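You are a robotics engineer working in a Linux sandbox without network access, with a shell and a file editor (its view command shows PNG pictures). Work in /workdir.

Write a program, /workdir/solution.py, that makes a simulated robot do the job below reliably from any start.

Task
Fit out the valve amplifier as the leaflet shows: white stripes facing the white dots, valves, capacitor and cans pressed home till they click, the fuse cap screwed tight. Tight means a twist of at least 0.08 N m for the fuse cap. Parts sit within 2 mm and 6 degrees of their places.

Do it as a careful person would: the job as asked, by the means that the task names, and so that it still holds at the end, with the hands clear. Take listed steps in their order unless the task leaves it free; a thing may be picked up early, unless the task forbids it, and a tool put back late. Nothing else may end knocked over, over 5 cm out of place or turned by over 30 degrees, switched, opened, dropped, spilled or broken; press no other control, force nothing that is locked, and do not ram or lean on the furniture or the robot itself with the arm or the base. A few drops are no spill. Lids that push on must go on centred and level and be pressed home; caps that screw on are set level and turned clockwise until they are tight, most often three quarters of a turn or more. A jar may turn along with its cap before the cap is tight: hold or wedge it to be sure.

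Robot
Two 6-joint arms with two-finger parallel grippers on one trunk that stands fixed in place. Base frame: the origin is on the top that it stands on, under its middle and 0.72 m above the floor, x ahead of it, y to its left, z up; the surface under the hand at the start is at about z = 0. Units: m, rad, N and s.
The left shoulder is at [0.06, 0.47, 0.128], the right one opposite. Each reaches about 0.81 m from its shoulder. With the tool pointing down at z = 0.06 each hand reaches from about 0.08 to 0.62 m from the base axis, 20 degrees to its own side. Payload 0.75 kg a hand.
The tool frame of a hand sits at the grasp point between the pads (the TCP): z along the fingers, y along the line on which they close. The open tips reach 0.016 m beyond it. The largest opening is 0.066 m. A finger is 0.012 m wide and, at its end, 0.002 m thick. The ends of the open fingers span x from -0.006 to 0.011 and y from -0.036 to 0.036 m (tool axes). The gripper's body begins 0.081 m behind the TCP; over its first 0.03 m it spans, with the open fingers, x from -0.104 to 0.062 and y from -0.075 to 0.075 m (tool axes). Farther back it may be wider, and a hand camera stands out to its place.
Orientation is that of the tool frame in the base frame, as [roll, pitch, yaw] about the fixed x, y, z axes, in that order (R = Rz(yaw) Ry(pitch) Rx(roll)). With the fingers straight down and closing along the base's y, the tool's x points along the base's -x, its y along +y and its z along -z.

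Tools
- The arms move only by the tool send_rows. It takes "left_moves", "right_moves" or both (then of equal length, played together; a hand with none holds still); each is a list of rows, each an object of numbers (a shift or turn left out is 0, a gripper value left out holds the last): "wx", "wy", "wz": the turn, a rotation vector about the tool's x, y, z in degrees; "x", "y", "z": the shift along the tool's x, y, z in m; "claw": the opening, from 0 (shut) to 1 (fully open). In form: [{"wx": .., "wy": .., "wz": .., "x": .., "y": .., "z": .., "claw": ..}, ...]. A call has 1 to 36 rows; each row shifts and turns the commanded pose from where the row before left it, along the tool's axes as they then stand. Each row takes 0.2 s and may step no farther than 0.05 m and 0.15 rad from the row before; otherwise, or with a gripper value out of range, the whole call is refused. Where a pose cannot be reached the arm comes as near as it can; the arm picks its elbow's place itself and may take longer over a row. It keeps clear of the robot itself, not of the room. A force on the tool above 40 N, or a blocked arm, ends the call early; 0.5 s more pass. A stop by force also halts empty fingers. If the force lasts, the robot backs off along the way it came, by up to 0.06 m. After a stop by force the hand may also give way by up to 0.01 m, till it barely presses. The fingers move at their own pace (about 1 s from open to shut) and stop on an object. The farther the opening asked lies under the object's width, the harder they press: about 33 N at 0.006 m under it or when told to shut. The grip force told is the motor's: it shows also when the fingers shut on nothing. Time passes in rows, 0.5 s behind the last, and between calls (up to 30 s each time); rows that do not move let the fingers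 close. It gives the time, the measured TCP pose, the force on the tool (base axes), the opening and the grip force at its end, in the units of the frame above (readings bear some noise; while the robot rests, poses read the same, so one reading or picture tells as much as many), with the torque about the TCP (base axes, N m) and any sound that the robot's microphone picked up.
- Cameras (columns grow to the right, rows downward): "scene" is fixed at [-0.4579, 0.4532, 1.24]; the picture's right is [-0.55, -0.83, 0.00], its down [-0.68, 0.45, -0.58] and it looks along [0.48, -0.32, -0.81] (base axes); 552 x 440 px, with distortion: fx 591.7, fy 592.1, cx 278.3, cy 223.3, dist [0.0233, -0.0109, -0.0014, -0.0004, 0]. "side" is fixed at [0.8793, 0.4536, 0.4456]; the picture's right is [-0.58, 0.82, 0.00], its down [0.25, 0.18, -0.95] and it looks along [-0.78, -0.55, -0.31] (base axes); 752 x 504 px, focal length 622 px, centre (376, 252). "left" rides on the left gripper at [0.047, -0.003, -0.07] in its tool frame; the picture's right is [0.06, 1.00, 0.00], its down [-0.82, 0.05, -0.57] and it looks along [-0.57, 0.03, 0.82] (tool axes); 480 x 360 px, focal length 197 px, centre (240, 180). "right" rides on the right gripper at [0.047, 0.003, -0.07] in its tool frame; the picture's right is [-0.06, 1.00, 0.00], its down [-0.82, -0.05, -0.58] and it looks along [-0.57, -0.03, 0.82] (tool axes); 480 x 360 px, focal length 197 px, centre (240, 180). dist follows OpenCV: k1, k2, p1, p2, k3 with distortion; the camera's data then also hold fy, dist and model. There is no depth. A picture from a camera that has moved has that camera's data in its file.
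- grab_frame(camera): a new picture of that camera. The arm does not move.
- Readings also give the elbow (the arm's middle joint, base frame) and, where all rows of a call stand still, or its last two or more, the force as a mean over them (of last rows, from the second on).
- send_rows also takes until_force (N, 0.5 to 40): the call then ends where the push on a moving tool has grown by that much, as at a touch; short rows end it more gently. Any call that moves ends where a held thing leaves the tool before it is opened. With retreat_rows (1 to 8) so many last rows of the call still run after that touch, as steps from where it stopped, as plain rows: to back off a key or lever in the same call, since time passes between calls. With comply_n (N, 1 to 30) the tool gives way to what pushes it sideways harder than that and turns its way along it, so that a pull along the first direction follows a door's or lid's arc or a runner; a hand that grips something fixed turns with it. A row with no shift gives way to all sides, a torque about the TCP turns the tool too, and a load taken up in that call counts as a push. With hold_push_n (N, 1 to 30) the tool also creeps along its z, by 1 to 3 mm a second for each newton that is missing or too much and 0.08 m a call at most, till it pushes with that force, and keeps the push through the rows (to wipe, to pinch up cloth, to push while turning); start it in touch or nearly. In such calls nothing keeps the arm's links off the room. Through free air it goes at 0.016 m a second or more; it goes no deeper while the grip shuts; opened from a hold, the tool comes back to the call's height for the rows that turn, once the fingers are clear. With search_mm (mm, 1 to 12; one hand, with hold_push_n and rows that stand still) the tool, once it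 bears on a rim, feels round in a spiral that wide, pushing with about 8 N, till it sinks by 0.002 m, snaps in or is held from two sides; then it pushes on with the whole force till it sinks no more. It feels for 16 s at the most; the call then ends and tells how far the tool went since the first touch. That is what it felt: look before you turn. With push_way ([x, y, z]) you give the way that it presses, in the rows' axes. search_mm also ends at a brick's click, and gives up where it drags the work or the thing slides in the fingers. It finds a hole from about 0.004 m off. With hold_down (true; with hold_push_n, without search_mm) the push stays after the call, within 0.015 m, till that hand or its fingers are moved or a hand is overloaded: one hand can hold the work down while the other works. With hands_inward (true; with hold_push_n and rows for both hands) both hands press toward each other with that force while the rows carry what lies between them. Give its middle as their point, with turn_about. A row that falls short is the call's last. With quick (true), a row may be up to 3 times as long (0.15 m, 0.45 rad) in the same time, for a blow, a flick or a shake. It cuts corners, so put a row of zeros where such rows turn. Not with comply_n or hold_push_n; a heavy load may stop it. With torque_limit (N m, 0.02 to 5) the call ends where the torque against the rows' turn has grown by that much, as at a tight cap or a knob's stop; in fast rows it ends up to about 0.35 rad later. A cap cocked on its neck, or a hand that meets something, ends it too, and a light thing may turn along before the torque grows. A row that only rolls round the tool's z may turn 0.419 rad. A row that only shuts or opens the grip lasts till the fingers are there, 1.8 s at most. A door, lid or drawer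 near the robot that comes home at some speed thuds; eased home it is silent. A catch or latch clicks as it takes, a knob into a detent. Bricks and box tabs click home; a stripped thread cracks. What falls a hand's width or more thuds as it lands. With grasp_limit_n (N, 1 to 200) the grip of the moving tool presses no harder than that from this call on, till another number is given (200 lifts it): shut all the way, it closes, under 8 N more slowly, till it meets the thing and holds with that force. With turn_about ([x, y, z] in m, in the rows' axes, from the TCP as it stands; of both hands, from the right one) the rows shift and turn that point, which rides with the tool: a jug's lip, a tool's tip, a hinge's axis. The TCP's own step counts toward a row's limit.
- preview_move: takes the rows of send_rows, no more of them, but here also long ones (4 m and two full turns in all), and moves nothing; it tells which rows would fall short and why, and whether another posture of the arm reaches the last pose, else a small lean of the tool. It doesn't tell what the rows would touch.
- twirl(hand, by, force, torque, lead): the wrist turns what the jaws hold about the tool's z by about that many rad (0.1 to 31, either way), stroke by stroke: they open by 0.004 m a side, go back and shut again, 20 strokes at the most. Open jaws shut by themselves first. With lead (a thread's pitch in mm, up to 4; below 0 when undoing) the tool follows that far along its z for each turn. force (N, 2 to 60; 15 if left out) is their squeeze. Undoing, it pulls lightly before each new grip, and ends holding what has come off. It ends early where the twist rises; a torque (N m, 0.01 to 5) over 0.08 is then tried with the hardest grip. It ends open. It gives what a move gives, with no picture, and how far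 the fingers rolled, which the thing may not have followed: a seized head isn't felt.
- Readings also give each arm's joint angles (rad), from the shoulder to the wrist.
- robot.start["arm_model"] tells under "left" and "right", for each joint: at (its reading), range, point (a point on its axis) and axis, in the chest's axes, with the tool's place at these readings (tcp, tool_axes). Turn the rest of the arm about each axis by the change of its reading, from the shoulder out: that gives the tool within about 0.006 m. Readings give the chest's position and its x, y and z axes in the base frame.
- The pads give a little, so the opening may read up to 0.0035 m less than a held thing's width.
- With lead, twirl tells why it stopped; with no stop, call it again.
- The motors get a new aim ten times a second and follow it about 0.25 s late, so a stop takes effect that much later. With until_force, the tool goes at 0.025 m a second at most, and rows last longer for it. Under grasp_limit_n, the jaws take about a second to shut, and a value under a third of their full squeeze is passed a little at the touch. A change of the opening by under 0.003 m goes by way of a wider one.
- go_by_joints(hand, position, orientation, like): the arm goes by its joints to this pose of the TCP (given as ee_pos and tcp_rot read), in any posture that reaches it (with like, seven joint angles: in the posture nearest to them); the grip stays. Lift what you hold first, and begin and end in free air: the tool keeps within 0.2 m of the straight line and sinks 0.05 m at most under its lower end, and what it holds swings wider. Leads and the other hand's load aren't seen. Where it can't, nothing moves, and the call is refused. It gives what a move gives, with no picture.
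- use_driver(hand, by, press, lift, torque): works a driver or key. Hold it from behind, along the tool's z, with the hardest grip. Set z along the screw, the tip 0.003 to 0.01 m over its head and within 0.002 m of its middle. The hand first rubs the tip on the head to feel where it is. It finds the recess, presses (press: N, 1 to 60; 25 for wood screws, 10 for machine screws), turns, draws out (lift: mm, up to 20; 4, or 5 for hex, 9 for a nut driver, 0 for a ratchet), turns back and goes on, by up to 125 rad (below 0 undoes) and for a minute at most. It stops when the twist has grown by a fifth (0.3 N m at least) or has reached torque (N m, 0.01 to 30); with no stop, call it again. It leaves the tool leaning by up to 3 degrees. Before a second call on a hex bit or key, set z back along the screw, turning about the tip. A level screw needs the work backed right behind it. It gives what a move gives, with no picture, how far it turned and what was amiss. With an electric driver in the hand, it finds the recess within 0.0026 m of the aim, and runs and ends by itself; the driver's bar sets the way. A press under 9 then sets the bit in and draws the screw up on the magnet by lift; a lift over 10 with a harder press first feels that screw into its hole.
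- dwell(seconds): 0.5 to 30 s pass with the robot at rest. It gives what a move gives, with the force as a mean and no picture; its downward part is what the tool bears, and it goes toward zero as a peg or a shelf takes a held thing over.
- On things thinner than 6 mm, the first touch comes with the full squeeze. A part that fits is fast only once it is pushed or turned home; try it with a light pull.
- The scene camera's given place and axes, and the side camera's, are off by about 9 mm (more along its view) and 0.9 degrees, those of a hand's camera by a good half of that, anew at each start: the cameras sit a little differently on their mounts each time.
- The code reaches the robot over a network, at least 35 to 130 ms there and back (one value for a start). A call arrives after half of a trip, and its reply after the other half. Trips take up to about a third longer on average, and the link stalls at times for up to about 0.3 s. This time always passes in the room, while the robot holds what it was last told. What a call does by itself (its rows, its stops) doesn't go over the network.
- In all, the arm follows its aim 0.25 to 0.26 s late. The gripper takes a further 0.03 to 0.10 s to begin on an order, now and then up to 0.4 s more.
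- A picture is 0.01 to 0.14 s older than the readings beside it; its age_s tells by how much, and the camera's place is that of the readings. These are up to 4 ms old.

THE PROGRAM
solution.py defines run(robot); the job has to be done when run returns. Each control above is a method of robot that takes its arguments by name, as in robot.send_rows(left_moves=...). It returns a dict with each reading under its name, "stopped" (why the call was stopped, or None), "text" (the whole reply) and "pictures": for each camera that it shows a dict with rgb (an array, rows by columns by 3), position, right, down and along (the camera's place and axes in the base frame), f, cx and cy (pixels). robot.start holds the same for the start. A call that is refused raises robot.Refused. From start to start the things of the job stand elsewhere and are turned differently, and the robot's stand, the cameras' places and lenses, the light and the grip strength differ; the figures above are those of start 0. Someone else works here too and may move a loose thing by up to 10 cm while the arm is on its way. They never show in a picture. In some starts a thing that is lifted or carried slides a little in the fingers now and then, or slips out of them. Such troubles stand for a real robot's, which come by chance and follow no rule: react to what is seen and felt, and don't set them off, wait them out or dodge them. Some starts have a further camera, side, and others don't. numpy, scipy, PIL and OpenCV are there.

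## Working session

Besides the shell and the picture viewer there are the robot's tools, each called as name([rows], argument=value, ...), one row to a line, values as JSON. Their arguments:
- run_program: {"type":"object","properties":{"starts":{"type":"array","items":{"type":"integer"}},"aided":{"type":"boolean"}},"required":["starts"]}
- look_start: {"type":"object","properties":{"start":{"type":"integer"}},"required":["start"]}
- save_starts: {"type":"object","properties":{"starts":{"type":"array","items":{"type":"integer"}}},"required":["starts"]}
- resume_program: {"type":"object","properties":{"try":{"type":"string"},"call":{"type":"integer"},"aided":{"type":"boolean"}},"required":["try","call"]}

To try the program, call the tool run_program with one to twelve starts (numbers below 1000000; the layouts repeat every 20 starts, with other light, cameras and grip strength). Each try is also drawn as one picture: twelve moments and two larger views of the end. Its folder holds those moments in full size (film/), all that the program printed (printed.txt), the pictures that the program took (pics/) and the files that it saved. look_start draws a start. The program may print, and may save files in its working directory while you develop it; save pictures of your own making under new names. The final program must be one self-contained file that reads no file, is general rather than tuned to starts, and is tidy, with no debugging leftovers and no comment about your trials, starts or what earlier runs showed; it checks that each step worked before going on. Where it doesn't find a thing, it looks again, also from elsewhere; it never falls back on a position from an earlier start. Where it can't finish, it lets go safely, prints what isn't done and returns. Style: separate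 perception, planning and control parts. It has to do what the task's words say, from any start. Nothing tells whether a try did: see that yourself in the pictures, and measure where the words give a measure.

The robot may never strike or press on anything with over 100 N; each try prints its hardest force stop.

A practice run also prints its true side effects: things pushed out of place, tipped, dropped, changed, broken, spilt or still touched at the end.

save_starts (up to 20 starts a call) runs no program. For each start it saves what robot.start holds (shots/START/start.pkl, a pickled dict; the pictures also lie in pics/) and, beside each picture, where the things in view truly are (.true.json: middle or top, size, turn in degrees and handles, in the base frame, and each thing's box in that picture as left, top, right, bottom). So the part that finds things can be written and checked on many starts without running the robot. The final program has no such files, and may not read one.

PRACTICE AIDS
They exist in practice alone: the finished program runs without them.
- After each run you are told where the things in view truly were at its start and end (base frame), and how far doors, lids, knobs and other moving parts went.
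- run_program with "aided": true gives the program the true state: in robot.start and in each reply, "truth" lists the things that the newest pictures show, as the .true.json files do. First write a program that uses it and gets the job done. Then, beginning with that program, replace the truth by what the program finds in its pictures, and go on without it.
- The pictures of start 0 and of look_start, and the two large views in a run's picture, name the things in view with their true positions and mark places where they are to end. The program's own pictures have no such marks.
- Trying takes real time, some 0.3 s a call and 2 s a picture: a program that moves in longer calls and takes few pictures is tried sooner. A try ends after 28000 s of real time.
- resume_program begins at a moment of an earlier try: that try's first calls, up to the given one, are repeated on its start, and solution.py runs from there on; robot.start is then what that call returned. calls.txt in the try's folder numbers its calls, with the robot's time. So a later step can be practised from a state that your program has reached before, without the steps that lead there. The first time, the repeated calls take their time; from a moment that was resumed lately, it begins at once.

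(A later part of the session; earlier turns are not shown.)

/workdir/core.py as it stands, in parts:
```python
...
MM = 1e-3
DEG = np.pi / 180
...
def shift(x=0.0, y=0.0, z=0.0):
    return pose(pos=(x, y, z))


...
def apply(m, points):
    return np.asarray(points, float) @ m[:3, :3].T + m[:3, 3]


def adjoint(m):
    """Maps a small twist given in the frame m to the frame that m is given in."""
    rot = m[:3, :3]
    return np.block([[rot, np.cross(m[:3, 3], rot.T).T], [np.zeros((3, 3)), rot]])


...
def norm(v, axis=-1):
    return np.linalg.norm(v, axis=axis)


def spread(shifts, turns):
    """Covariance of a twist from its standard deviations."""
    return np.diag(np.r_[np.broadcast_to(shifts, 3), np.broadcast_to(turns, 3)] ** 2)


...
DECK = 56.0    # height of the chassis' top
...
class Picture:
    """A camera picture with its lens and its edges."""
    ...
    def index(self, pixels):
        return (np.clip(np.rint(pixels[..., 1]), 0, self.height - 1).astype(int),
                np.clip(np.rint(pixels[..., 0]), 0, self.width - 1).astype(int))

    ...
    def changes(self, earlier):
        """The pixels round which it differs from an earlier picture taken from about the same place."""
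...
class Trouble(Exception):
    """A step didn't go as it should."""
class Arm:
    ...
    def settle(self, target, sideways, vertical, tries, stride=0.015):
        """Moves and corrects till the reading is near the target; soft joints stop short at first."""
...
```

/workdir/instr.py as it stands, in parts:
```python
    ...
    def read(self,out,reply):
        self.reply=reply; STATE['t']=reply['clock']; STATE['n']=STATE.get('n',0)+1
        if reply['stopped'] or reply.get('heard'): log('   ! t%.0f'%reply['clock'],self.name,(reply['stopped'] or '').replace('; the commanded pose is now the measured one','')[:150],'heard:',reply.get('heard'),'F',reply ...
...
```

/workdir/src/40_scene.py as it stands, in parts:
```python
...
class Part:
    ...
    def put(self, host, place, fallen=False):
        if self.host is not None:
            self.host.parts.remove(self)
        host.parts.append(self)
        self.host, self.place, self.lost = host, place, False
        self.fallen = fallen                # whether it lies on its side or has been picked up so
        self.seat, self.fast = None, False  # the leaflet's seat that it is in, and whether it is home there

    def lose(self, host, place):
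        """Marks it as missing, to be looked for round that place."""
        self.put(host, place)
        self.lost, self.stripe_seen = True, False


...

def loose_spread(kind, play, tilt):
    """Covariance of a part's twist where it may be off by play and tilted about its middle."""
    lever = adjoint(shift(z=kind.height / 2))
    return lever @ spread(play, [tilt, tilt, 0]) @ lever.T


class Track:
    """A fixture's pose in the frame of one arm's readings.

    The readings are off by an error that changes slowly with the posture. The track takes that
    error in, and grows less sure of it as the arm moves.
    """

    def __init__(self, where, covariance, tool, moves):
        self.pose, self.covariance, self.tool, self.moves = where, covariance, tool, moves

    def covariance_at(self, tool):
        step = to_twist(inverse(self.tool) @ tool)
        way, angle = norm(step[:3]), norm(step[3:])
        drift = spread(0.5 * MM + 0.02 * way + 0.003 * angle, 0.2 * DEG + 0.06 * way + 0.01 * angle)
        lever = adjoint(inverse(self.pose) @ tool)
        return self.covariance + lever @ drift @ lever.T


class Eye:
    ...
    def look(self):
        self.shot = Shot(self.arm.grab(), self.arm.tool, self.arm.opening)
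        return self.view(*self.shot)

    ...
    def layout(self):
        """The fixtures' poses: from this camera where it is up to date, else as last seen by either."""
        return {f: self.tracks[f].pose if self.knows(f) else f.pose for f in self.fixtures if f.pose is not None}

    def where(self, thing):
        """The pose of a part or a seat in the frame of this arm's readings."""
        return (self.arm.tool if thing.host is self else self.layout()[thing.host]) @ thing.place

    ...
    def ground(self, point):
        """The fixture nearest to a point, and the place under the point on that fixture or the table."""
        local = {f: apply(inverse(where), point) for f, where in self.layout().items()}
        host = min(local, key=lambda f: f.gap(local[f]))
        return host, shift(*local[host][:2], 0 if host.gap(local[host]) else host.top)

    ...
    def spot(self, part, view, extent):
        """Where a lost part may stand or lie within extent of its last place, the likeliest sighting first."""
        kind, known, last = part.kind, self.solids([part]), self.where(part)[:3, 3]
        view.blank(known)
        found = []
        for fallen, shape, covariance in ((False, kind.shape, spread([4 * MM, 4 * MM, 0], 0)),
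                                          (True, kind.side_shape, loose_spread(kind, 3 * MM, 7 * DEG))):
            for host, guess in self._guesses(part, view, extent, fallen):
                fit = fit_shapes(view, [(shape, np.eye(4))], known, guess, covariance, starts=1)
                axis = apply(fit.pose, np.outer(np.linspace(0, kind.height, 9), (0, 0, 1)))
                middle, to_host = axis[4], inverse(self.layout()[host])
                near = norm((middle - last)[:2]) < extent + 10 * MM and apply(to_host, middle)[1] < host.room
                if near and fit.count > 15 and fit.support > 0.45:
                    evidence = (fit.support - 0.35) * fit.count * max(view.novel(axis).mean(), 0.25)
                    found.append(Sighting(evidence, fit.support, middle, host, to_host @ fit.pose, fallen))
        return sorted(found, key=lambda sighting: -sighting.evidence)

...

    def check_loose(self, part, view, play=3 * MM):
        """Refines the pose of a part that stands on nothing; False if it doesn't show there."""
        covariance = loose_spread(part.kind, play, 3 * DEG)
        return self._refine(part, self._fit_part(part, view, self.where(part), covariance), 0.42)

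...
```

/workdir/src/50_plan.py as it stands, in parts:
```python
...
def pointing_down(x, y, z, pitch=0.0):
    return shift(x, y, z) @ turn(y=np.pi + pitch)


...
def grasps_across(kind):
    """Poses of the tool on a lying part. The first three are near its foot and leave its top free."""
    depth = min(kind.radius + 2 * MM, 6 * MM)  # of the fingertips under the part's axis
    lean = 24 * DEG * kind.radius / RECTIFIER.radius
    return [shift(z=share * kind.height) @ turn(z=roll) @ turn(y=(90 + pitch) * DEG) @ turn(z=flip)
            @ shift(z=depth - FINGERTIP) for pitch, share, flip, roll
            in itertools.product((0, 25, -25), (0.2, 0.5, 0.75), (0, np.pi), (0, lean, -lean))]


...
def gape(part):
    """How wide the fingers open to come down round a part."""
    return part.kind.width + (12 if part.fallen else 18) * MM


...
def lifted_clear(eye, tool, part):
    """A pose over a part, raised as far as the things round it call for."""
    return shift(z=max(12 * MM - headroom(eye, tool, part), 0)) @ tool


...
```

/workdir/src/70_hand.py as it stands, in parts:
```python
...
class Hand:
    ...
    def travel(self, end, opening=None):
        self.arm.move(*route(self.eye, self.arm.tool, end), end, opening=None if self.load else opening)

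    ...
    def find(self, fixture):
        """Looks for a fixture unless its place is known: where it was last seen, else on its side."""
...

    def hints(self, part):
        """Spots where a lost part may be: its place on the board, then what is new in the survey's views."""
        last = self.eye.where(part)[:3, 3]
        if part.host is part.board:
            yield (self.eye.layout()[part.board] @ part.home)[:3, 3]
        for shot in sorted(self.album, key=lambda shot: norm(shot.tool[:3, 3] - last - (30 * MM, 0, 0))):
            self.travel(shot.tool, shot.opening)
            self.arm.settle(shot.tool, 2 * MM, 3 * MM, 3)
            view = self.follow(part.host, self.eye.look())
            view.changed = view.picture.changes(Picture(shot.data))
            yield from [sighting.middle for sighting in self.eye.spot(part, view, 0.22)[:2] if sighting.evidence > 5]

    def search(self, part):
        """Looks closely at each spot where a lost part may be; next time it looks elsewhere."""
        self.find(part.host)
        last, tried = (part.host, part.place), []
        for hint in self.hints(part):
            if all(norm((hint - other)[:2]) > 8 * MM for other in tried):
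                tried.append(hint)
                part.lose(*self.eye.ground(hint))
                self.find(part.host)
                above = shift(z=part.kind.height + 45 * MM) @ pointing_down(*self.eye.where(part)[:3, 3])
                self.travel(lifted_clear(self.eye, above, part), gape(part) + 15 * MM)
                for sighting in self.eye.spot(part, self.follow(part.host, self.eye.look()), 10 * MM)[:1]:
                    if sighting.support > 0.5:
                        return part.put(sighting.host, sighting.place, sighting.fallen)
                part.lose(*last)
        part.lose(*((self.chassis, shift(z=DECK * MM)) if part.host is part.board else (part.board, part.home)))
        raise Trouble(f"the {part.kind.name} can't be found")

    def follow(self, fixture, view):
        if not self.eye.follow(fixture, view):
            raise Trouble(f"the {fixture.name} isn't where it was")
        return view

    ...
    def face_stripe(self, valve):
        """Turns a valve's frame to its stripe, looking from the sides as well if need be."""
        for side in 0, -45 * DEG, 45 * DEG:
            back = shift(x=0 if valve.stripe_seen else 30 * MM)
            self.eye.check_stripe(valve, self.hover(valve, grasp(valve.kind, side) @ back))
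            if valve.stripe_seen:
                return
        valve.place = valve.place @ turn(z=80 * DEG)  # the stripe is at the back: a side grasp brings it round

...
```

run_program(starts=[1,2,7,12], aided=true)

```text
start 1: the program ran to its end; ended at 884 s after 441 calls; force stops 0; side effects: none; picture: runs/034_start1/film.png
truly, at the start (base frame, m): amplifier chassis middle [0.193, 0.006, 0.058], turned -81.0 degrees; ceramic fuse middle [0.186, 0.253, 0.025], turned -93.0 degrees; rectifier valve middle [0.325, 0.326, 0.059], turned -53.0 degrees; output valve middle [0.321, 0.246, 0.056], turned -148.0 degrees; output valve middle [0.258, 0.33, 0.056], turned -68.0 degrees; smoothing capacitor middle [0.254, 0.25, 0.038], turned -93.0 degrees; fuse cap middle [0.19, 0.333, 0.022], turned -93.0 degrees; preamp valve middle [0.196, -0.24, 0.037], turned -93.0 degrees; preamp valve middle [0.262, -0.244, 0.037], turned -93.0 degrees; preamp valve middle [0.328, -0.247, 0.037], turned -93.0 degrees; screening can middle [0.192, -0.308, 0.041], turned -93.0 degrees; screening can middle [0.258, -0.312, 0.041], turned -93.0 degrees; screening can middle [0.324, -0.315, 0.041], turned -93.0 degrees; large valve board middle [0.256, 0.29, 0.012], turned -93.0 degrees; small valve board middle [0.26, -0.278, 0.009], turned -93.0 degrees; amplifier leaflet middle [0.499, -0.418, 0.133], turned -85.0 degrees
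truly, at the end (base frame, m): amplifier chassis middle [0.193, 0.006, 0.058], turned -81.0 degrees; ceramic fuse middle [0.204, 0.237, 0.012], turned 174.0 degrees; rectifier valve middle [0.224, 0.068, 0.106], turned -82.0 degrees; output valve middle [0.233, 0.012, 0.103], turned -81.0 degrees; output valve middle [0.252, 0.332, 0.056], turned -68.0 degrees; smoothing capacitor middle [0.147, 0.063, 0.086], turned -65.0 degrees; fuse cap middle [0.184, 0.335, 0.022], turned -93.0 degrees; preamp valve middle [0.196, -0.24, 0.037], turned -93.0 degrees; preamp valve middle [0.262, -0.244, 0.037], turned -93.0 degrees; preamp valve middle [0.328, -0.247, 0.037], turned -93.0 degrees; screening can middle [0.192, -0.308, 0.041], turned -93.0 degrees; screening can middle [0.258, -0.312, 0.041], turned -93.0 degrees; screening can middle [0.324, -0.315, 0.041], turned -93.0 degrees; large valve board middle [0.25, 0.292, 0.012], turned -93.0 degrees; small valve board middle [0.26, -0.278, 0.009], turned -93.0 degrees; amplifier leaflet middle [0.499, -0.418, 0.133], turned -85.0 degrees
Setback: slipped.
rectifier ok t178
Setback: slipped.
Setback: the output valve isn't where it was.
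middle output valve ok t505
Setback: slipped.
capacitor ok t766
Setback: slipped.
Setback: the fuse isn't in the fingers.
Setback: the fuse isn't in the fingers.
Setback: the fuse isn't in the fingers.
Setback: the fuse isn't in the fingers.
fuse undone t875

start 2: the program ran to its end; ended at 933 s after 563 calls; force stops 3, the hardest at 53 N; side effects: none; picture: runs/034_start2/film.png
truly, at the start (base frame, m): amplifier chassis middle [0.242, -0.094, 0.058], turned -96.0 degrees; ceramic fuse middle [0.183, 0.137, 0.025], turned -90.0 degrees; rectifier valve middle [0.32, 0.216, 0.059], turned -50.0 degrees; output valve middle [0.319, 0.136, 0.056], turned -145.0 degrees; output valve middle [0.252, 0.216, 0.056], turned -65.0 degrees; smoothing capacitor middle [0.251, 0.136, 0.038], turned -90.0 degrees; fuse cap middle [0.184, 0.217, 0.022], turned -90.0 degrees; preamp valve middle [0.196, -0.343, 0.037], turned -86.0 degrees; preamp valve middle [0.261, -0.338, 0.037], turned -86.0 degrees; preamp valve middle [0.327, -0.333, 0.037], turned -86.0 degrees; screening can middle [0.201, -0.411, 0.041], turned -86.0 degrees; screening can middle [0.266, -0.406, 0.041], turned -86.0 degrees; screening can middle [0.332, -0.401, 0.041], turned -86.0 degrees; amplifier leaflet middle [0.509, -0.442, 0.133], turned -85.0 degrees; small valve board middle [0.264, -0.372, 0.009], turned -86.0 degrees; tall diffuser block middle [0.316, 0.536, -0.123], turned -86.0 degrees
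truly, at the end (base frame, m): amplifier chassis middle [0.242, -0.094, 0.058], turned -96.0 degrees; ceramic fuse middle [0.218, 0.036, 0.072], turned -2.0 degrees; rectifier valve middle [0.288, -0.042, 0.106], turned -96.0 degrees; output valve middle [0.281, -0.098, 0.103], turned -96.0 degrees; output valve middle [0.251, 0.217, 0.056], turned -65.0 degrees; smoothing capacitor middle [0.212, -0.024, 0.086], turned -93.0 degrees; fuse cap middle [0.183, 0.217, 0.022], turned -90.0 degrees; preamp valve middle [0.196, -0.343, 0.037], turned -86.0 degrees; preamp valve middle [0.261, -0.338, 0.037], turned -86.0 degrees; preamp valve middle [0.327, -0.333, 0.037], turned -86.0 degrees; screening can middle [0.201, -0.411, 0.041], turned -86.0 degrees; screening can middle [0.266, -0.406, 0.041], turned -86.0 degrees; screening can middle [0.332, -0.401, 0.041], turned -86.0 degrees; small valve board middle [0.264, -0.372, 0.009], turned -86.0 degrees; large valve board middle [0.251, 0.177, 0.012], turned -90.0 degrees; amplifier leaflet middle [0.509, -0.442, 0.133], turned -85.0 degrees
Setback: slipped.
Setback: the stripe of the rectifier can't be seen.
Setback: the stripe of the rectifier can't be seen.
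rectifier ok t429
Setback: slipped.
Setback: the middle output valve didn't click home cleanly.
middle output valve ok t604
Setback: slipped.
capacitor ok t688
Setback: slipped.
Setback: stopped in row 2 (left hand): the force on the tool passed its limit at 40 N (the readings are from after the stop); the commanded pose is now the measured one.
Setback: the fuse isn't in the fingers.
Setback: stopped in row 2 (left hand): the force on the tool passed its limit at 40 N (the readings are from after the stop); the commanded pose is now the measured one.
fuse ok t925

start 7: the program ran to its end; ended at 1063 s after 589 calls; force stops 0; side effects: none; picture: runs/034_start7/film.png
truly, at the start (base frame, m): amplifier chassis middle [0.176, -0.003, 0.058], turned -82.0 degrees; ceramic fuse middle [0.193, 0.242, 0.025], turned -92.0 degrees; rectifier valve middle [0.333, 0.316, 0.059], turned -52.0 degrees; output valve middle [0.329, 0.236, 0.056], turned -147.0 degrees; output valve middle [0.265, 0.319, 0.056], turned -67.0 degrees; smoothing capacitor middle [0.261, 0.239, 0.038], turned -92.0 degrees; fuse cap middle [0.197, 0.322, 0.022], turned -92.0 degrees; preamp valve middle [0.205, -0.24, 0.037], turned -91.0 degrees; preamp valve middle [0.271, -0.241, 0.037], turned -91.0 degrees; preamp valve middle [0.337, -0.243, 0.037], turned -91.0 degrees; screening can middle [0.203, -0.308, 0.041], turned -91.0 degrees; screening can middle [0.269, -0.309, 0.041], turned -91.0 degrees; screening can middle [0.335, -0.31, 0.041], turned -91.0 degrees; small valve board middle [0.27, -0.275, 0.009], turned -91.0 degrees; large valve board middle [0.263, 0.279, 0.012], turned -92.0 degrees; amplifier leaflet middle [0.53, -0.437, 0.133],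 turned -89.0 degrees
truly, at the end (base frame, m): amplifier chassis middle [0.176, -0.003, 0.058], turned -82.0 degrees; ceramic fuse middle [0.121, 0.116, 0.072], turned -113.0 degrees; rectifier valve middle [0.328, 0.319, 0.059], turned -42.0 degrees; output valve middle [0.326, 0.238, 0.056], turned 23.0 degrees; output valve middle [0.261, 0.321, 0.056], turned -68.0 degrees; smoothing capacitor middle [0.13, 0.055, 0.085], turned -87.0 degrees; fuse cap middle [0.193, 0.323, 0.022], turned -92.0 degrees; preamp valve middle [0.205, -0.24, 0.037], turned -91.0 degrees; preamp valve middle [0.271, -0.241, 0.037], turned -91.0 degrees; preamp valve middle [0.337, -0.243, 0.037], turned -91.0 degrees; screening can middle [0.203, -0.308, 0.041], turned -91.0 degrees; screening can middle [0.269, -0.309, 0.041], turned -91.0 degrees; screening can middle [0.335, -0.31, 0.041], turned -91.0 degrees; small valve board middle [0.27, -0.275, 0.009], turned -91.0 degrees; large valve board middle [0.259, 0.281, 0.012], turned -92.0 degrees; amplifier leaflet middle [0.53, -0.437, 0.133], turned -89.0 degrees
Setback: slipped.
Setback: the stripe of the rectifier can't be seen.
Setback: the stripe of the rectifier can't be seen.
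Setback: the stripe of the rectifier can't be seen.
Setback: the stripe of the rectifier can't be seen.
rectifier undone t389
Setback: slipped.
Setback: the stripe of the middle output valve can't be seen.
Setback: the stripe of the middle output valve can't be seen.
Setback: the stripe of the middle output valve can't be seen.
Setback: the stripe of the middle output valve can't be seen.
middle output valve undone t714
Setback: slipped.
capacitor ok t952
Setback: slipped.
fuse ok t1057

start 12: the program ran to its end; ended at 700 s after 344 calls; force stops 0; side effects: none; picture: runs/034_start12/film.png
truly, at the start (base frame, m): amplifier chassis middle [0.228, 0.01, 0.058], turned -89.0 degrees; ceramic fuse middle [0.197, 0.243, 0.025], turned -93.0 degrees; rectifier valve middle [0.337, 0.315, 0.059], turned -53.0 degrees; output valve middle [0.333, 0.235, 0.056], turned -148.0 degrees; output valve middle [0.27, 0.319, 0.056], turned -68.0 degrees; smoothing capacitor middle [0.265, 0.239, 0.038], turned -93.0 degrees; fuse cap middle [0.202, 0.323, 0.022], turned -93.0 degrees; preamp valve middle [0.201, -0.246, 0.037], turned -96.0 degrees; preamp valve middle [0.266, -0.253, 0.037], turned -96.0 degrees; preamp valve middle [0.332, -0.26, 0.037], turned -96.0 degrees; screening can middle [0.194, -0.314, 0.041], turned -96.0 degrees; screening can middle [0.259, -0.321, 0.041], turned -96.0 degrees; screening can middle [0.325, -0.328, 0.041], turned -96.0 degrees; small valve board middle [0.263, -0.287, 0.009], turned -96.0 degrees; large valve board middle [0.267, 0.279, 0.012], turned -93.0 degrees; amplifier leaflet middle [0.532, -0.437, 0.133], turned -88.0 degrees
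truly, at the end (base frame, m): amplifier chassis middle [0.228, 0.01, 0.058], turned -89.0 degrees; ceramic fuse middle [0.182, 0.182, 0.003], turned 126.0 degrees; rectifier valve middle [0.267, 0.066, 0.106], turned -89.0 degrees; output valve middle [0.268, 0.01, 0.103], turned -89.0 degrees; output valve middle [0.266, 0.322, 0.056], turned -64.0 degrees; smoothing capacitor middle [0.189, 0.074, 0.085], turned -87.0 degrees; fuse cap middle [0.198, 0.325, 0.022], turned -93.0 degrees; preamp valve middle [0.201, -0.246, 0.037], turned -96.0 degrees; preamp valve middle [0.266, -0.253, 0.037], turned -96.0 degrees; preamp valve middle [0.332, -0.26, 0.037], turned -96.0 degrees; screening can middle [0.194, -0.314, 0.041], turned -96.0 degrees; screening can middle [0.259, -0.321, 0.041], turned -96.0 degrees; screening can middle [0.325, -0.328, 0.041], turned -96.0 degrees; large valve board middle [0.264, 0.281, 0.012], turned -93.0 degrees; small valve board middle [0.263, -0.287, 0.009], turned -96.0 degrees; amplifier leaflet middle [0.532, -0.437, 0.133], turned -88.0 degrees
Setback: slipped.
rectifier ok t389
Setback: slipped.
middle output valve ok t478
Setback: slipped.
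capacitor ok t557
Setback: slipped.
Setback: the fuse isn't where it was.
Setback: the hand has no room round the fuse.
Setback: the fuse isn't where it was.
Setback: the hand has no room round the fuse.
fuse undone t693
```

```bash
cd /workdir && grep -v "step\|foot\|sighting\|held 0\|chassis 0\|board 0" runs/034_start7/log.txt | cut -c1-130 | sed -n '/INJECT rect/,/INJECT output/p' | head -150
```

```text
INJECT rectifier [0.24  0.13  0.142]
   ! t117 left  heard: thud F [1.6, -0.7, 0.6] Tz -0.01 w 44.2 p [0.2416, 0.1318, 0.2151]
TROUBLE t120 slipped
== t120 left recover None
== t122 left search rectifier
        T rectifier valve [0.396, 0.12, 0.018] yaw -116.0 tilt 87 (223 mm)
  [13] spot rectifier ext 220
  [14] spot rectifier ext 10
== t153 left gather rectifier
      rectifier stands 0.62/136 mm [2.8 0.  1.4] deg [ 0.1 -0.   0. ]
      rectifier stands 0.61/122 mm [-2.5  0.   0.3] deg [-0.4  7.3 -0. ]
        T rectifier valve [0.398, 0.119, 0.067] yaw -115.0 tilt 90 (49 mm)
== t183 left offer None
        T rectifier valve [0.259, -0.026, 0.239] yaw 168.0 tilt 42 (264 mm)
== t189 right accept rectifier
      rectifier stands 0.72/99 mm [-0.  -1.3  0.1] deg [-0.9 -4.4  0. ]
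      rectifier stands 0.72/97 mm [-0.6 -0.6  1.6] deg [0.6 0.1 0. ]
      rectifier stands 0.73/100 mm [ 0.1  0.8 -1.8] deg [-0.8 -0.2 -0. ]
== t204 left back_off None
== t211 right carry waiting rectifier
        T rectifier valve [0.163, 0.022, 0.138] yaw 133.0 tilt 1 (147 mm)
      stripe 25.5 (0.06)
== t213 right insert waiting rectifier
        T rectifier valve [0.162, 0.021, 0.116] yaw 132.0 tilt 0 (22 mm)
      stripe 38.0 (0.05)
        T rectifier valve [0.163, 0.021, 0.105] yaw 132.0 tilt 0 (11 mm)
      stripe -42.1 (0.03)
== t225 right let_go rectifier
== t235 left pick rectifier
      rectifier stands 0.76/100 mm [ 0.1  0.2 -0. ] deg [ 0.  0. -0.]
      stripe -180.0 (0.00)
      rectifier stands 0.74/99 mm [0.2 0.1 0. ] deg [-0. -0. -0.]
      stripe -179.1 (0.00)
      rectifier stands 0.70/103 mm [-0.2 -0.   0. ] deg [-0.  0. -0.]
      stripe 39.1 (0.00)
      rectifier stands 0.67/101 mm [-0.1  0.1 -0. ] deg [ 0.  0. -0.]
        T rectifier valve [0.163, 0.022, 0.146] yaw 133.0 tilt 1 (41 mm)
      stripe -45.1 (0.03)
== t269 left carry rectifier
        T rectifier valve [0.142, 0.045, 0.141] yaw 55.0 tilt 0 (32 mm)
      stripe -36.9 (0.05)
== t278 left insert rectifier
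        T rectifier valve [0.207, 0.058, 0.127] yaw 54.0 tilt 0 (68 mm)
      stripe -26.7 (0.02)
TROUBLE t280 the stripe of the rectifier can't be seen
== t280 left recover None
== t287 left carry rectifier
        T rectifier valve [0.141, 0.045, 0.136] yaw 54.0 tilt 0 (68 mm)
      stripe -36.4 (0.06)
== t294 left insert rectifier
        T rectifier valve [0.209, 0.057, 0.128] yaw 55.0 tilt 0 (70 mm)
      stripe 35.3 (0.01)
TROUBLE t296 the stripe of the rectifier can't be seen
== t296 left recover None
== t303 left carry waiting rectifier
        T rectifier valve [0.332, 0.318, 0.183] yaw 45.0 tilt 1 (294 mm)
      stripe -180.0 (0.00)
== t306 left insert waiting rectifier
        T rectifier valve [0.331, 0.314, 0.081] yaw 43.0 tilt 1 (102 mm)
      stripe -45.2 (0.10)
        T rectifier valve [0.332, 0.316, 0.059] yaw 44.0 tilt 1 (22 mm)
      stripe -183.2 (0.00)
== t326 left let_go rectifier
== t333 left pick rectifier
      rectifier stands 0.71/99 mm [ 0.1  0.2 -0. ] deg [0. 0. 0.]
      stripe -43.8 (0.05)
      rectifier stands 0.79/99 mm [ 0.2  0.1 -0. ] deg [ 0. -0.  0.]
      stripe -176.5 (0.00)
      rectifier stands 0.68/98 mm [-0.1 -0.1  0. ] deg [-0.  0.  0.]
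      stripe -13.9 (0.05)
      rectifier stands 0.54/101 mm [0.  0.3 0. ] deg [-0. -0. -0.]
        T rectifier valve [0.332, 0.315, 0.11] yaw 44.0 tilt 1 (51 mm)
      stripe 52.1 (0.04)
== t364 left carry rectifier
        T rectifier valve [0.139, 0.048, 0.185] yaw -26.0 tilt 3 (338 mm)
      stripe -180.8 (0.00)
== t374 left insert rectifier
        T rectifier valve [0.207, 0.058, 0.13] yaw -27.0 tilt 1 (88 mm)
      stripe -37.8 (0.03)
TROUBLE t375 the stripe of the rectifier can't be seen
== t375 left recover None
== t381 left carry rectifier
        T rectifier valve [0.139, 0.046, 0.137] yaw -27.0 tilt 1 (69 mm)
      stripe 18.5 (0.04)
== t387 left insert rectifier
        T rectifier valve [0.209, 0.058, 0.128] yaw -27.0 tilt 1 (72 mm)
      stripe -39.5 (0.04)
TROUBLE t389 the stripe of the rectifier can't be seen
== t389 left recover None
== t396 left carry waiting rectifier
        T rectifier valve [0.335, 0.314, 0.182] yaw -36.0 tilt 2 (290 mm)
      stripe 50.0 (0.04)
== t399 left insert waiting rectifier
        T rectifier valve [0.331, 0.316, 0.082] yaw -37.0 tilt 0 (100 mm)
      stripe 52.0 (0.05)
        T rectifier valve [0.332, 0.316, 0.059] yaw -37.0 tilt 0 (23 mm)
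      stripe 51.8 (0.09)
== t416 left let_go rectifier
== t425 left pick output valve
      output valve stands 0.67/101 mm [-0.3 -0.4  0. ] deg [-0.  0. -0.]
      stripe -55.1 (0.13)
      output valve stands 0.68/100 mm [-0.   0.1  0. ] deg [ 0. -0.  0.]
      stripe -56.4 (0.35)
      output valve stands 0.65/97 mm [-0.1  0.1  0. ] deg [ 0. -0.  0.]
        T output valve [0.329, 0.238, 0.104] yaw -147.0 tilt 0 (48 mm)
        T fuse cap [0.194, 0.322, 0.022] yaw -92.0 tilt 0 (3 mm)
      stripe 0.7 (0.41)
INJECT output valve [0.304 0.185 0.145]
```

```bash
cd /workdir && grep -B42 -A30 "TROUBLE.*click" runs/034_start2/log.txt | cut -c1-150; for s in 1 2 12; do echo "#### $s"; grep -v "step\|foot\|chassis 0\|board 0" runs/034_start$s/log.txt | cut -c1-150 | sed -n '/INJECT fuse/,$p' | head -50; done
```

```text
  [61] t532 chassis 0.63/569 mm [ 0.9 -0.6  0.8] deg [ 0.  -0.4 -0.7]
      output valve stands 0.62/97 mm [-0.   0.1  0. ] deg [-0.  0.  0.]
        T output valve [0.134, -0.034, 0.095] yaw -96.0 tilt 0 (50 mm)
      output valve held 0.67/87 mm [-0.2 -0.5  0.9] deg [-0.1  0.   0. ]
      output valve held 0.66/87 mm [-0.2 -0.3 13. ] deg [ 0.3  0.2 -0. ]
      stripe 0.5 (0.41)
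== t545 right carry middle output valve
        T output valve [0.211, -0.089, 0.138] yaw -97.0 tilt 0 (104 mm)
  [63] t549 chassis 0.73/525 mm [-5.8 -0.8 -0.1] deg [-0.2  1.1  0.7]
      output valve held 0.71/87 mm [-0.1  0.1  0.6] deg [ 0.4  0.2 -0. ]
      output valve held 0.71/87 mm [-0.1  0.1 12.1] deg [ 0.5  0.2 -0. ]
      stripe -0.0 (0.41)
== t553 right insert middle output valve
        T output valve [0.28, -0.1, 0.122] yaw -96.0 tilt 1 (72 mm)
  [64] t554 chassis 0.77/385 mm [-3.3  1.2 -0.3] deg [0.3 0.4 0. ]
      output valve held 0.74/87 mm [-0.  -0.3  0.3] deg [-0.1  0.  -0. ]
      output valve held 0.74/87 mm [-0.  -0.2 11.7] deg [-0.1  0.  -0. ]
      stripe -0.2 (0.47)
      foot >feed t554 mm [ 2.4 -1.5 20.3] deg [-0.6  0.  -0.4]
         step [ 1.6  0.7 16.2] F [-0.8, -2.2, 0.6]
         step [-0.4  0.6 14.8] F [0.2, -0.5, 2.0]
         step [-1.5  0.2 11.1] F [1.1, 0.4, 2.1]
         step [-0.3 -0.8  9.6] F [0.6, 1.8, 2.0]
         step [-0.  -0.5  8.3] F [0.2, -0.1, 2.1]
         step [-0.   0.2  6. ] F [-0.1, 0.0, 2.9]
         step [0.3 0.1 1.9] F [0.4, 0.9, 5.9]
         step [ 0.4 -0.4  1.1] F [0.4, 1.7, 10.3]
         step [ 0.  -0.1  1. ] F [-1.4, -1.4, 12.2]
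         step [-0.4 -0.5  1. ] F [-2.7, -2.7, 15.4]
         step [-0.4 -0.5  0.9] F [-5.8, -9.0, 16.3]
         step [-0.2 -0.6  0.9] F [-9.7, -13.9, 18.4]
         step [ 0.2 -0.4  0.7] F [-10.2, -14.2, 20.8]
      foot feed> t570 mm [ 0.2 -0.4  0.7] deg [ 0.1 -0.1  0.4]
        T output valve [0.281, -0.098, 0.103] yaw -96.0 tilt 0 (19 mm)
  [65] t570 chassis 0.77/324 mm [ 0.1 -0.3 -0. ] deg [-0.1  0.1 -0.1]
      output valve held 0.75/87 mm [0.2 0.2 0.3] deg [ 0.2 -0.1  0. ]
      stripe -0.9 (0.46)
      foot >press t570 mm [0.1 0.1 1.1] deg [ 0.4 -0.2 -0.4]
      foot press> t573 mm [0.2 0.3 1. ] deg [ 0.5 -0.3 -0.3]
  [66] t573 chassis 0.75/322 mm [-0.1  0.1 -0. ] deg [ 0.  0. -0.]
      output valve held 0.75/87 mm [ 0. -0.  0.] deg [ 0. -0.  0.]
      stripe -0.2 (0.47)
TROUBLE t573 the middle output valve didn't click home cleanly
== t573 right recover None
   ! t579 right  heard: pop F [1.5, 0.6, -4.1] Tz 0.02 w 28.6 p [0.2847, -0.0959, 0.1771]
== t579 right carry middle output valve
        T output valve [0.215, -0.087, 0.165] yaw -97.0 tilt 3 (91 mm)
  [67] t581 chassis 0.76/582 mm [ 3.5 -0.5  0.1] deg [ 0.1 -0.4  0.4]
      output valve held 0.71/85 mm [-2.  -0.2 -0.1] deg [-0.3  1.7 -0. ]
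      output valve held 0.71/84 mm [-1.9 -0.  11.2] deg [-0.3  1.7 -0. ]
      stripe -0.5 (0.34)
== t585 right insert middle output valve
        T output valve [0.281, -0.1, 0.122] yaw -95.0 tilt 0 (80 mm)
  [68] t586 chassis 0.77/360 mm [-3.3  0.5 -0.5] deg [-0.   0.4 -0.2]
      output valve held 0.78/83 mm [-0.3 -0.1  0.1] deg [-0.   0.3 -0. ]
      stripe 0.5 (0.44)
      foot >feed t586 mm [ 2.1 -0.1 20.8] deg [ 0. -0.  1.]
         step [ 2.4 -0.8 15.4] F [-3.1, -5.3, -0.6]
         step [-3.   1.1 13.1] F [1.4, 2.3, 2.4]
         step [-2.3  0.7 12.1] F [1.4, 1.0, 0.9]
         step [ 0.7 -0.9 11.1] F [1.0, 2.1, 0.0]
         step [ 1.1 -1.2 11. ] F [-2.0, -2.8, -1.3]
         step [-0.9 -0.   9.1] F [2.0, 2.0, 1.9]
         step [ 0.5 -0.2  4.4] F [2.2, 2.9, 1.1]
         step [-0.3 -0.   4. ] F [0.1, 1.2, 2.3]
         step [-0.5 -0.   1.9] F [0.0, 1.0, 6.1]
   ! t598 right  heard: snap F [-2.2, -3.5, 8.5] Tz 0.01 w 28.5 p [0.2806, -0.1001, 0.1333]
         step [-0.2 -0.3  1.2] F [-2.2, -3.5, 8.5]
      foot feed> t598 mm [-0.2 -0.3  1.2] deg [ 0.   0.2 -0.1]
        T output valve [0.281, -0.098, 0.103] yaw -96.0 tilt 0 (19 mm)
  [69] t598 chassis 0.76/314 mm [ 0.1 -0.3  0.5] deg [-0.1  0.  -0.2]
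      output valve held 0.77/84 mm [0.5 0.2 0.2] deg [ 0.3 -0.4  0. ]
      stripe -0.3 (0.46)
#### 1
INJECT fuse [0.185 0.253 0.108]
TROUBLE t789 slipped
== t789 left recover None
== t792 left search fuse
        T ceramic fuse [0.202, 0.238, 0.012] yaw 175.0 tilt 90 (68 mm)
  [81] spot fuse ext 10
        sighting ev 7 sup 0.64 [0.194 0.261 0.009] large board fallen [ 0.97 -0.18 -0.17]
        sighting ev 5 sup 0.54 [0.195 0.261 0.01 ] large board fallen [-0.98  0.18  0.09]
== t795 left gather fuse
      GRASP 15 room 5
      fuse stands 0.62/20 mm [-2.9 -6.9 -6.2] deg [ 1.3  0.1 -0. ]
      fuse stands 0.50/28 mm [-3.4 -0.3 -6.8] deg [-0.  -1.4 -0. ]
TROUBLE t816 the fuse isn't in the fingers
== t816 left recover None
== t820 left gather fuse
        T ceramic fuse [0.204, 0.236, 0.012] yaw 175.0 tilt 90 (3 mm)
      fuse stands 0.62/32 mm [-3.2 -0.1  9.5] deg [1.3 1.9 0. ]
      fuse stands 0.65/33 mm [-4.4 -1.2  6.7] deg [-2.4  4.1  0. ]
TROUBLE t838 the fuse isn't in the fingers
== t838 left recover None
== t842 left gather fuse
      GRASP 9 room 68
      fuse stands 0.49/37 mm [ 0.5 -0.2  0.4] deg [-0.2  1.2  0. ]
      fuse stands 0.46/38 mm [-1.2 -0.1 -0.2] deg [-0.6  0.7  0. ]
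TROUBLE t859 the fuse isn't in the fingers
== t859 left recover None
== t861 left gather fuse
      GRASP 11 room 13
      fuse stands 0.61/36 mm [-1.9  1.4 -0.8] deg [ 0.9  0.5 -0. ]
      fuse stands 0.51/34 mm [ 3.4  1.4 -0.5] deg [ 2.1 -3.5 -0. ]
TROUBLE t875 the fuse isn't in the fingers
== t875 left recover None
        T large valve board [0.25, 0.292, 0.012] yaw -93.0 tilt 0 (3 mm)
        T output valve [0.252, 0.332, 0.056] yaw -68.0 tilt 0 (3 mm)
        T fuse cap [0.184, 0.335, 0.022] yaw -93.0 tilt 0 (3 mm)
#### 2
INJECT fuse [0.182 0.137 0.115]
   ! t709 left  heard: thud F [-0.2, 0.3, -3.2] Tz 0.01 w 11.9 p [0.1826, 0.1371, 0.1554]
TROUBLE t712 slipped
== t712 left recover None
== t715 left search fuse
        T ceramic fuse [0.163, 0.163, 0.012] yaw -109.0 tilt 90 (69 mm)
  [83] spot fuse ext 10
  [84] spot fuse ext 220
        sighting ev 12 sup 0.75 [0.163 0.164 0.013] large board fallen [ 0.94 -0.35  0.01]
        sighting ev 11 sup 0.74 [0.163 0.165 0.013] large board fallen [-0.93  0.38  0.  ]
        sighting ev 7 sup 0.69 [0.184 0.148 0.027] large board upright [-0.  0.  1.]
        sighting ev 3 sup 0.58 [ 0.18  -0.017  0.061] chassis fallen [ 0.16  0.99 -0.02]
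  [85] spot fuse ext 10
        sighting ev 12 sup 0.64 [0.162 0.161 0.011] large board fallen [ 0.95 -0.32 -0.04]
        sighting ev 11 sup 0.64 [0.161 0.161 0.012] large board fallen [-0.94  0.33  0.04]
        sighting ev 8 sup 0.55 [0.169 0.178 0.014] large board fallen [0.37 0.93 0.07]
        sighting ev 8 sup 0.55 [0.169 0.178 0.014] large board fallen [-0.37 -0.93 -0.07]
== t744 left gather fuse
      fuse stands 0.75/40 mm [ 1.5 -0.3  1.2] deg [-0.  1. -0.]
      fuse stands 0.77/40 mm [-1.1  0.  -0.4] deg [-0.7 -0.8  0. ]
   ! t760 left stopped in row 2 (left hand): the force on the tool passed its limit at 40 N (the readings are from after the stop) heard: None F [0.3,
TROUBLE t760 stopped in row 2 (left hand): the force on the tool passed its limit at 40 N (the readings are from after the stop); the commanded pose i
== t760 left recover None
== t762 left gather fuse
      fuse stands 0.76/40 mm [1.  0.2 0.2] deg [ 0.2  0.5 -0. ]
      fuse stands 0.82/40 mm [-1.3  0.1 -1.6] deg [ 0.4 -2.6 -0. ]
   ! t776 left stopped in row 1 (left hand): the force on the tool passed its limit at 53 N (the readings are from after the stop) heard: None F [0.3,
TROUBLE t777 the fuse isn't in the fingers
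== t777 left recover None
== t781 left gather fuse
        T ceramic fuse [0.165, 0.165, 0.012] yaw -108.0 tilt 90 (3 mm)
      fuse stands 0.71/33 mm [1.3 2.5 2.1] deg [-0.2  2.1 -0. ]
      fuse stands 0.81/40 mm [-0.9 -0.  -0.2] deg [-0.   0.2 -0. ]
   ! t792 left stopped in row 2 (left hand): the force on the tool passed its limit at 40 N (the readings are from after the stop) heard: None F [-1.8
TROUBLE t792 stopped in row 2 (left hand): the force on the tool passed its limit at 40 N (the readings are from after the stop); the commanded pose i
== t792 left recover None
== t795 left gather fuse
      fuse stands 0.77/40 mm [ 0.3 -0.1 -0.8] deg [-0.5 -0.1 -0. ]
      fuse stands 0.90/40 mm [-1.9  0.1  0. ] deg [ 0.5  1.1 -0. ]
        T ceramic fuse [0.166, 0.163, 0.06] yaw 72.0 tilt 90 (48 mm)
      fuse held 0.81/26 mm [ 1.3  0.1 -0.9] deg [-0.   0.1  0. ]
== t815 left offer None
        T ceramic fuse [0.259, -0.011, 0.223] yaw 41.0 tilt 139 (256 mm)
      fuse held 0.69/27 mm [-0.1  0.   0.1] deg [-0.  -0.1  0. ]
      fuse held 0.84/29 mm [ 1.7  0.1 -0.3] deg [-0.   5.3  0. ]
== t820 right accept fuse
      fuse stands 0.68/40 mm [-2.2 12.   2.1] deg [ 0.7 -5.3  0. ]
      fuse stands 0.72/40 mm [ 2.5 -2.5  0.6] deg [ 0.1 -2.6  0. ]
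      fuse stands 0.68/40 mm [0.7 0.  0.5] deg [ 0.5 -0.5  0. ]
== t835 left back_off None
#### 12
INJECT fuse [0.187 0.154 0.116]
   ! t578 left  heard: thud F [-0.9, 3.0, -2.1] Tz 0.02 w 12.0 p [0.188, 0.154, 0.156]
TROUBLE t580 slipped
== t580 left recover None
== t584 left search fuse
        T ceramic fuse [0.182, 0.182, 0.003] yaw 126.0 tilt 90 (97 mm)
  [65] spot fuse ext 220
        sighting ev 11 sup 0.85 [0.299 0.078 0.065] chassis fallen [-0.05 -1.    0.02]
        sighting ev 7 sup 0.69 [0.277 0.035 0.064] chassis fallen [ 0.07 -1.    0.02]
        sighting ev 7 sup 0.75 [0.267 0.034 0.064] chassis fallen [ 0.21  0.98 -0.02]
        sighting ev 5 sup 0.57 [0.282 0.036 0.077] chassis upright [ 0. -0.  1.]
  [66] spot fuse ext 10
        sighting ev 4 sup 0.51 [0.304 0.088 0.063] chassis fallen [-0.94  0.34 -0.05]
== t610 left gather fuse
      fuse stands 0.22/40 mm [-0.1  0.6  0.4] deg [ 0.6  0.1 -0. ]
TROUBLE t621 the fuse isn't where it was
== t621 left recover None
== t624 left search fuse
  [68] spot fuse ext 220
        sighting ev 5 sup 0.60 [0.278 0.034 0.064] chassis fallen [ 0.09 -1.    0.03]
        sighting ev 5 sup 0.83 [0.299 0.079 0.065] chassis fallen [ 0.05 -1.    0.  ]
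        sighting ev 4 sup 0.64 [0.263 0.036 0.064] chassis fallen [-0.41 -0.91  0.01]
        sighting ev 4 sup 0.69 [0.296 0.066 0.077] chassis upright [-0. -0.  1.]
      RAISED 39
  [69] spot fuse ext 10
        sighting ev 7 sup 0.61 [0.286 0.033 0.076] chassis upright [-0.  0.  1.]
== t652 left pick fuse
      RAISED 32
      fuse stands 0.81/15 mm [ 5.1 -0.1  0. ] deg [ 0.  0. -0.]
      GRASP 2 room -15
TROUBLE t657 the hand has no room round the fuse
== t657 left recover None
== t661 left pick fuse
      fuse stands 0.00/0 mm [ 0. -0. -0.] deg [-0. -0. -0.]
TROUBLE t663 the fuse isn't where it was
== t663 left recover None
== t667 left search fuse
  [72] spot fuse ext 220
        sighting ev 7 sup 0.59 [0.286 0.059 0.064] chassis fallen [0.85 0.53 0.  ]
        sighting ev 7 sup 0.69 [0.3   0.092 0.077] chassis upright [-0. -0.  1.]
        sighting ev 7 sup 0.82 [0.265 0.035 0.064] chassis fallen [-0.24 -0.97  0.02]
        sighting ev 6 sup 0.74 [0.296 0.072 0.077] chassis upright [-0. -0.  1.]
      RAISED 45
  [73] spot fuse ext 10
        sighting ev 8 sup 0.75 [0.277 0.055 0.076] chassis upright [0. 0. 1.]
== t688 left pick fuse
      RAISED 45
      fuse stands 0.48/21 mm [-1.2  0.1 -0. ] deg [ 0.  0. -0.]
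      GRASP 3 room -15
TROUBLE t693 the hand has no room round the fuse
```

```bash
cd /workdir && python3 - <<'E'
def sub(path,a,b,n=1):
    s=open(path).read(); assert s.count(a)==n,(path,a,s.count(a)); open(path,'w').write(s.replace(a,b))
def between(path,a,b,new):
    s=open(path).read(); i=s.index(a); j=s.index(b,i); open(path,'w').write(s[:i]+new+s[j:])
S='src/40_scene.py'; P='src/50_plan.py'; H='src/70_hand.py'; J='src/80_job.py'
between(S,'def loose_spread(','class Track','''def loose_spread(kind, tilt, play=None):
    """Covariance of a part's twist where it may be tilted about its middle and off by play, or else lies."""
    lever = adjoint(shift(z=kind.height / 2))
    return lever @ spread(play or [kind.radius / 6, 3 * MM, 3 * MM], [tilt, tilt, 0]) @ lever.T


''')
sub(S,'loose_spread(kind, 3 * MM, 7 * DEG)','loose_spread(kind, 7 * DEG)')
sub(S,'def check_loose(self, part, view, play=3 * MM):','def check_loose(self, part, view, play=None):')
sub(S,'loose_spread(part.kind, play, 3 * DEG)','loose_spread(part.kind, 3 * DEG, play)')
sub(P,'depth = min(kind.radius + 2 * MM, 6 * MM)','depth = min(kind.radius, 6 * MM)')
between(H,'    def hints(','    def follow(','''    def hints(self, part):
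        """Where a lost part may be, and whether fallen: on its board, or where the survey's views have changed."""
        last = self.eye.where(part)[:3, 3]
        if part.host is part.board:
            yield apply(self.eye.layout()[part.board] @ part.home, (0, 0, part.kind.height / 2)), False
        for shot in sorted(self.album, key=lambda shot: norm(shot.tool[:3, 3] - last - (30 * MM, 0, 0))):
            self.travel(shot.tool, shot.opening)
            self.arm.settle(shot.tool, 2 * MM, 3 * MM, 3)
            view = self.follow(part.host, self.eye.look())
            view.changed = view.picture.changes(Picture(shot.data))
            yield from [(hint.middle, hint.fallen) for hint in self.eye.spot(part, view, 0.22)[:2] if hint.evidence > 5]

    def search(self, part):
        """Looks closely at each spot where a lost part may be; next time it looks elsewhere."""
        self.find(part.host)
        last, tried = (part.host, part.place), []
        for middle, fallen in self.hints(part):
            if all(norm(middle - other) > 6 * MM for other in tried):
                tried.append(middle)
                part.lose(*self.eye.ground(middle))
                self.find(part.host)
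                above = shift(z=part.kind.height + 45 * MM) @ pointing_down(*self.eye.where(part)[:3, 3])
                self.travel(lifted_clear(self.eye, above, part), gape(part) + 15 * MM)
                for seen in self.eye.spot(part, self.follow(part.host, self.eye.look()), 10 * MM)[:1]:
                    as_hinted = seen.fallen == fallen and norm(seen.middle - middle) < 8 * MM
                    if seen.support > 0.5 and (as_hinted or seen.evidence > 20):
                        return part.put(seen.host, seen.place, seen.fallen)
                part.lose(*last)
        part.lose(*((self.chassis, shift(z=DECK * MM)) if part.host is part.board else (part.board, part.home)))
        raise Trouble(f"the {part.kind.name} can't be found")

''')
sub(H,'''        """Turns a valve's frame to its stripe, looking from the sides as well if need be."""
        for side in 0, -45 * DEG, 45 * DEG:''','''        """Turns a valve's frame to its stripe, looking from all round if need be."""
        for side in np.array([0, -45, 45, 115, 180, -115]) * DEG:''')
sub(H,"# the stripe is at the back: a side grasp brings it round","# held in the hand, it shows another side each time")
E
cat > w.py <<'E'
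SEED=1; WHICH=['rectifier','middle output valve','fuse']
E
./build.sh instr.py w.py inj4.py
```

```text
(no output)
```

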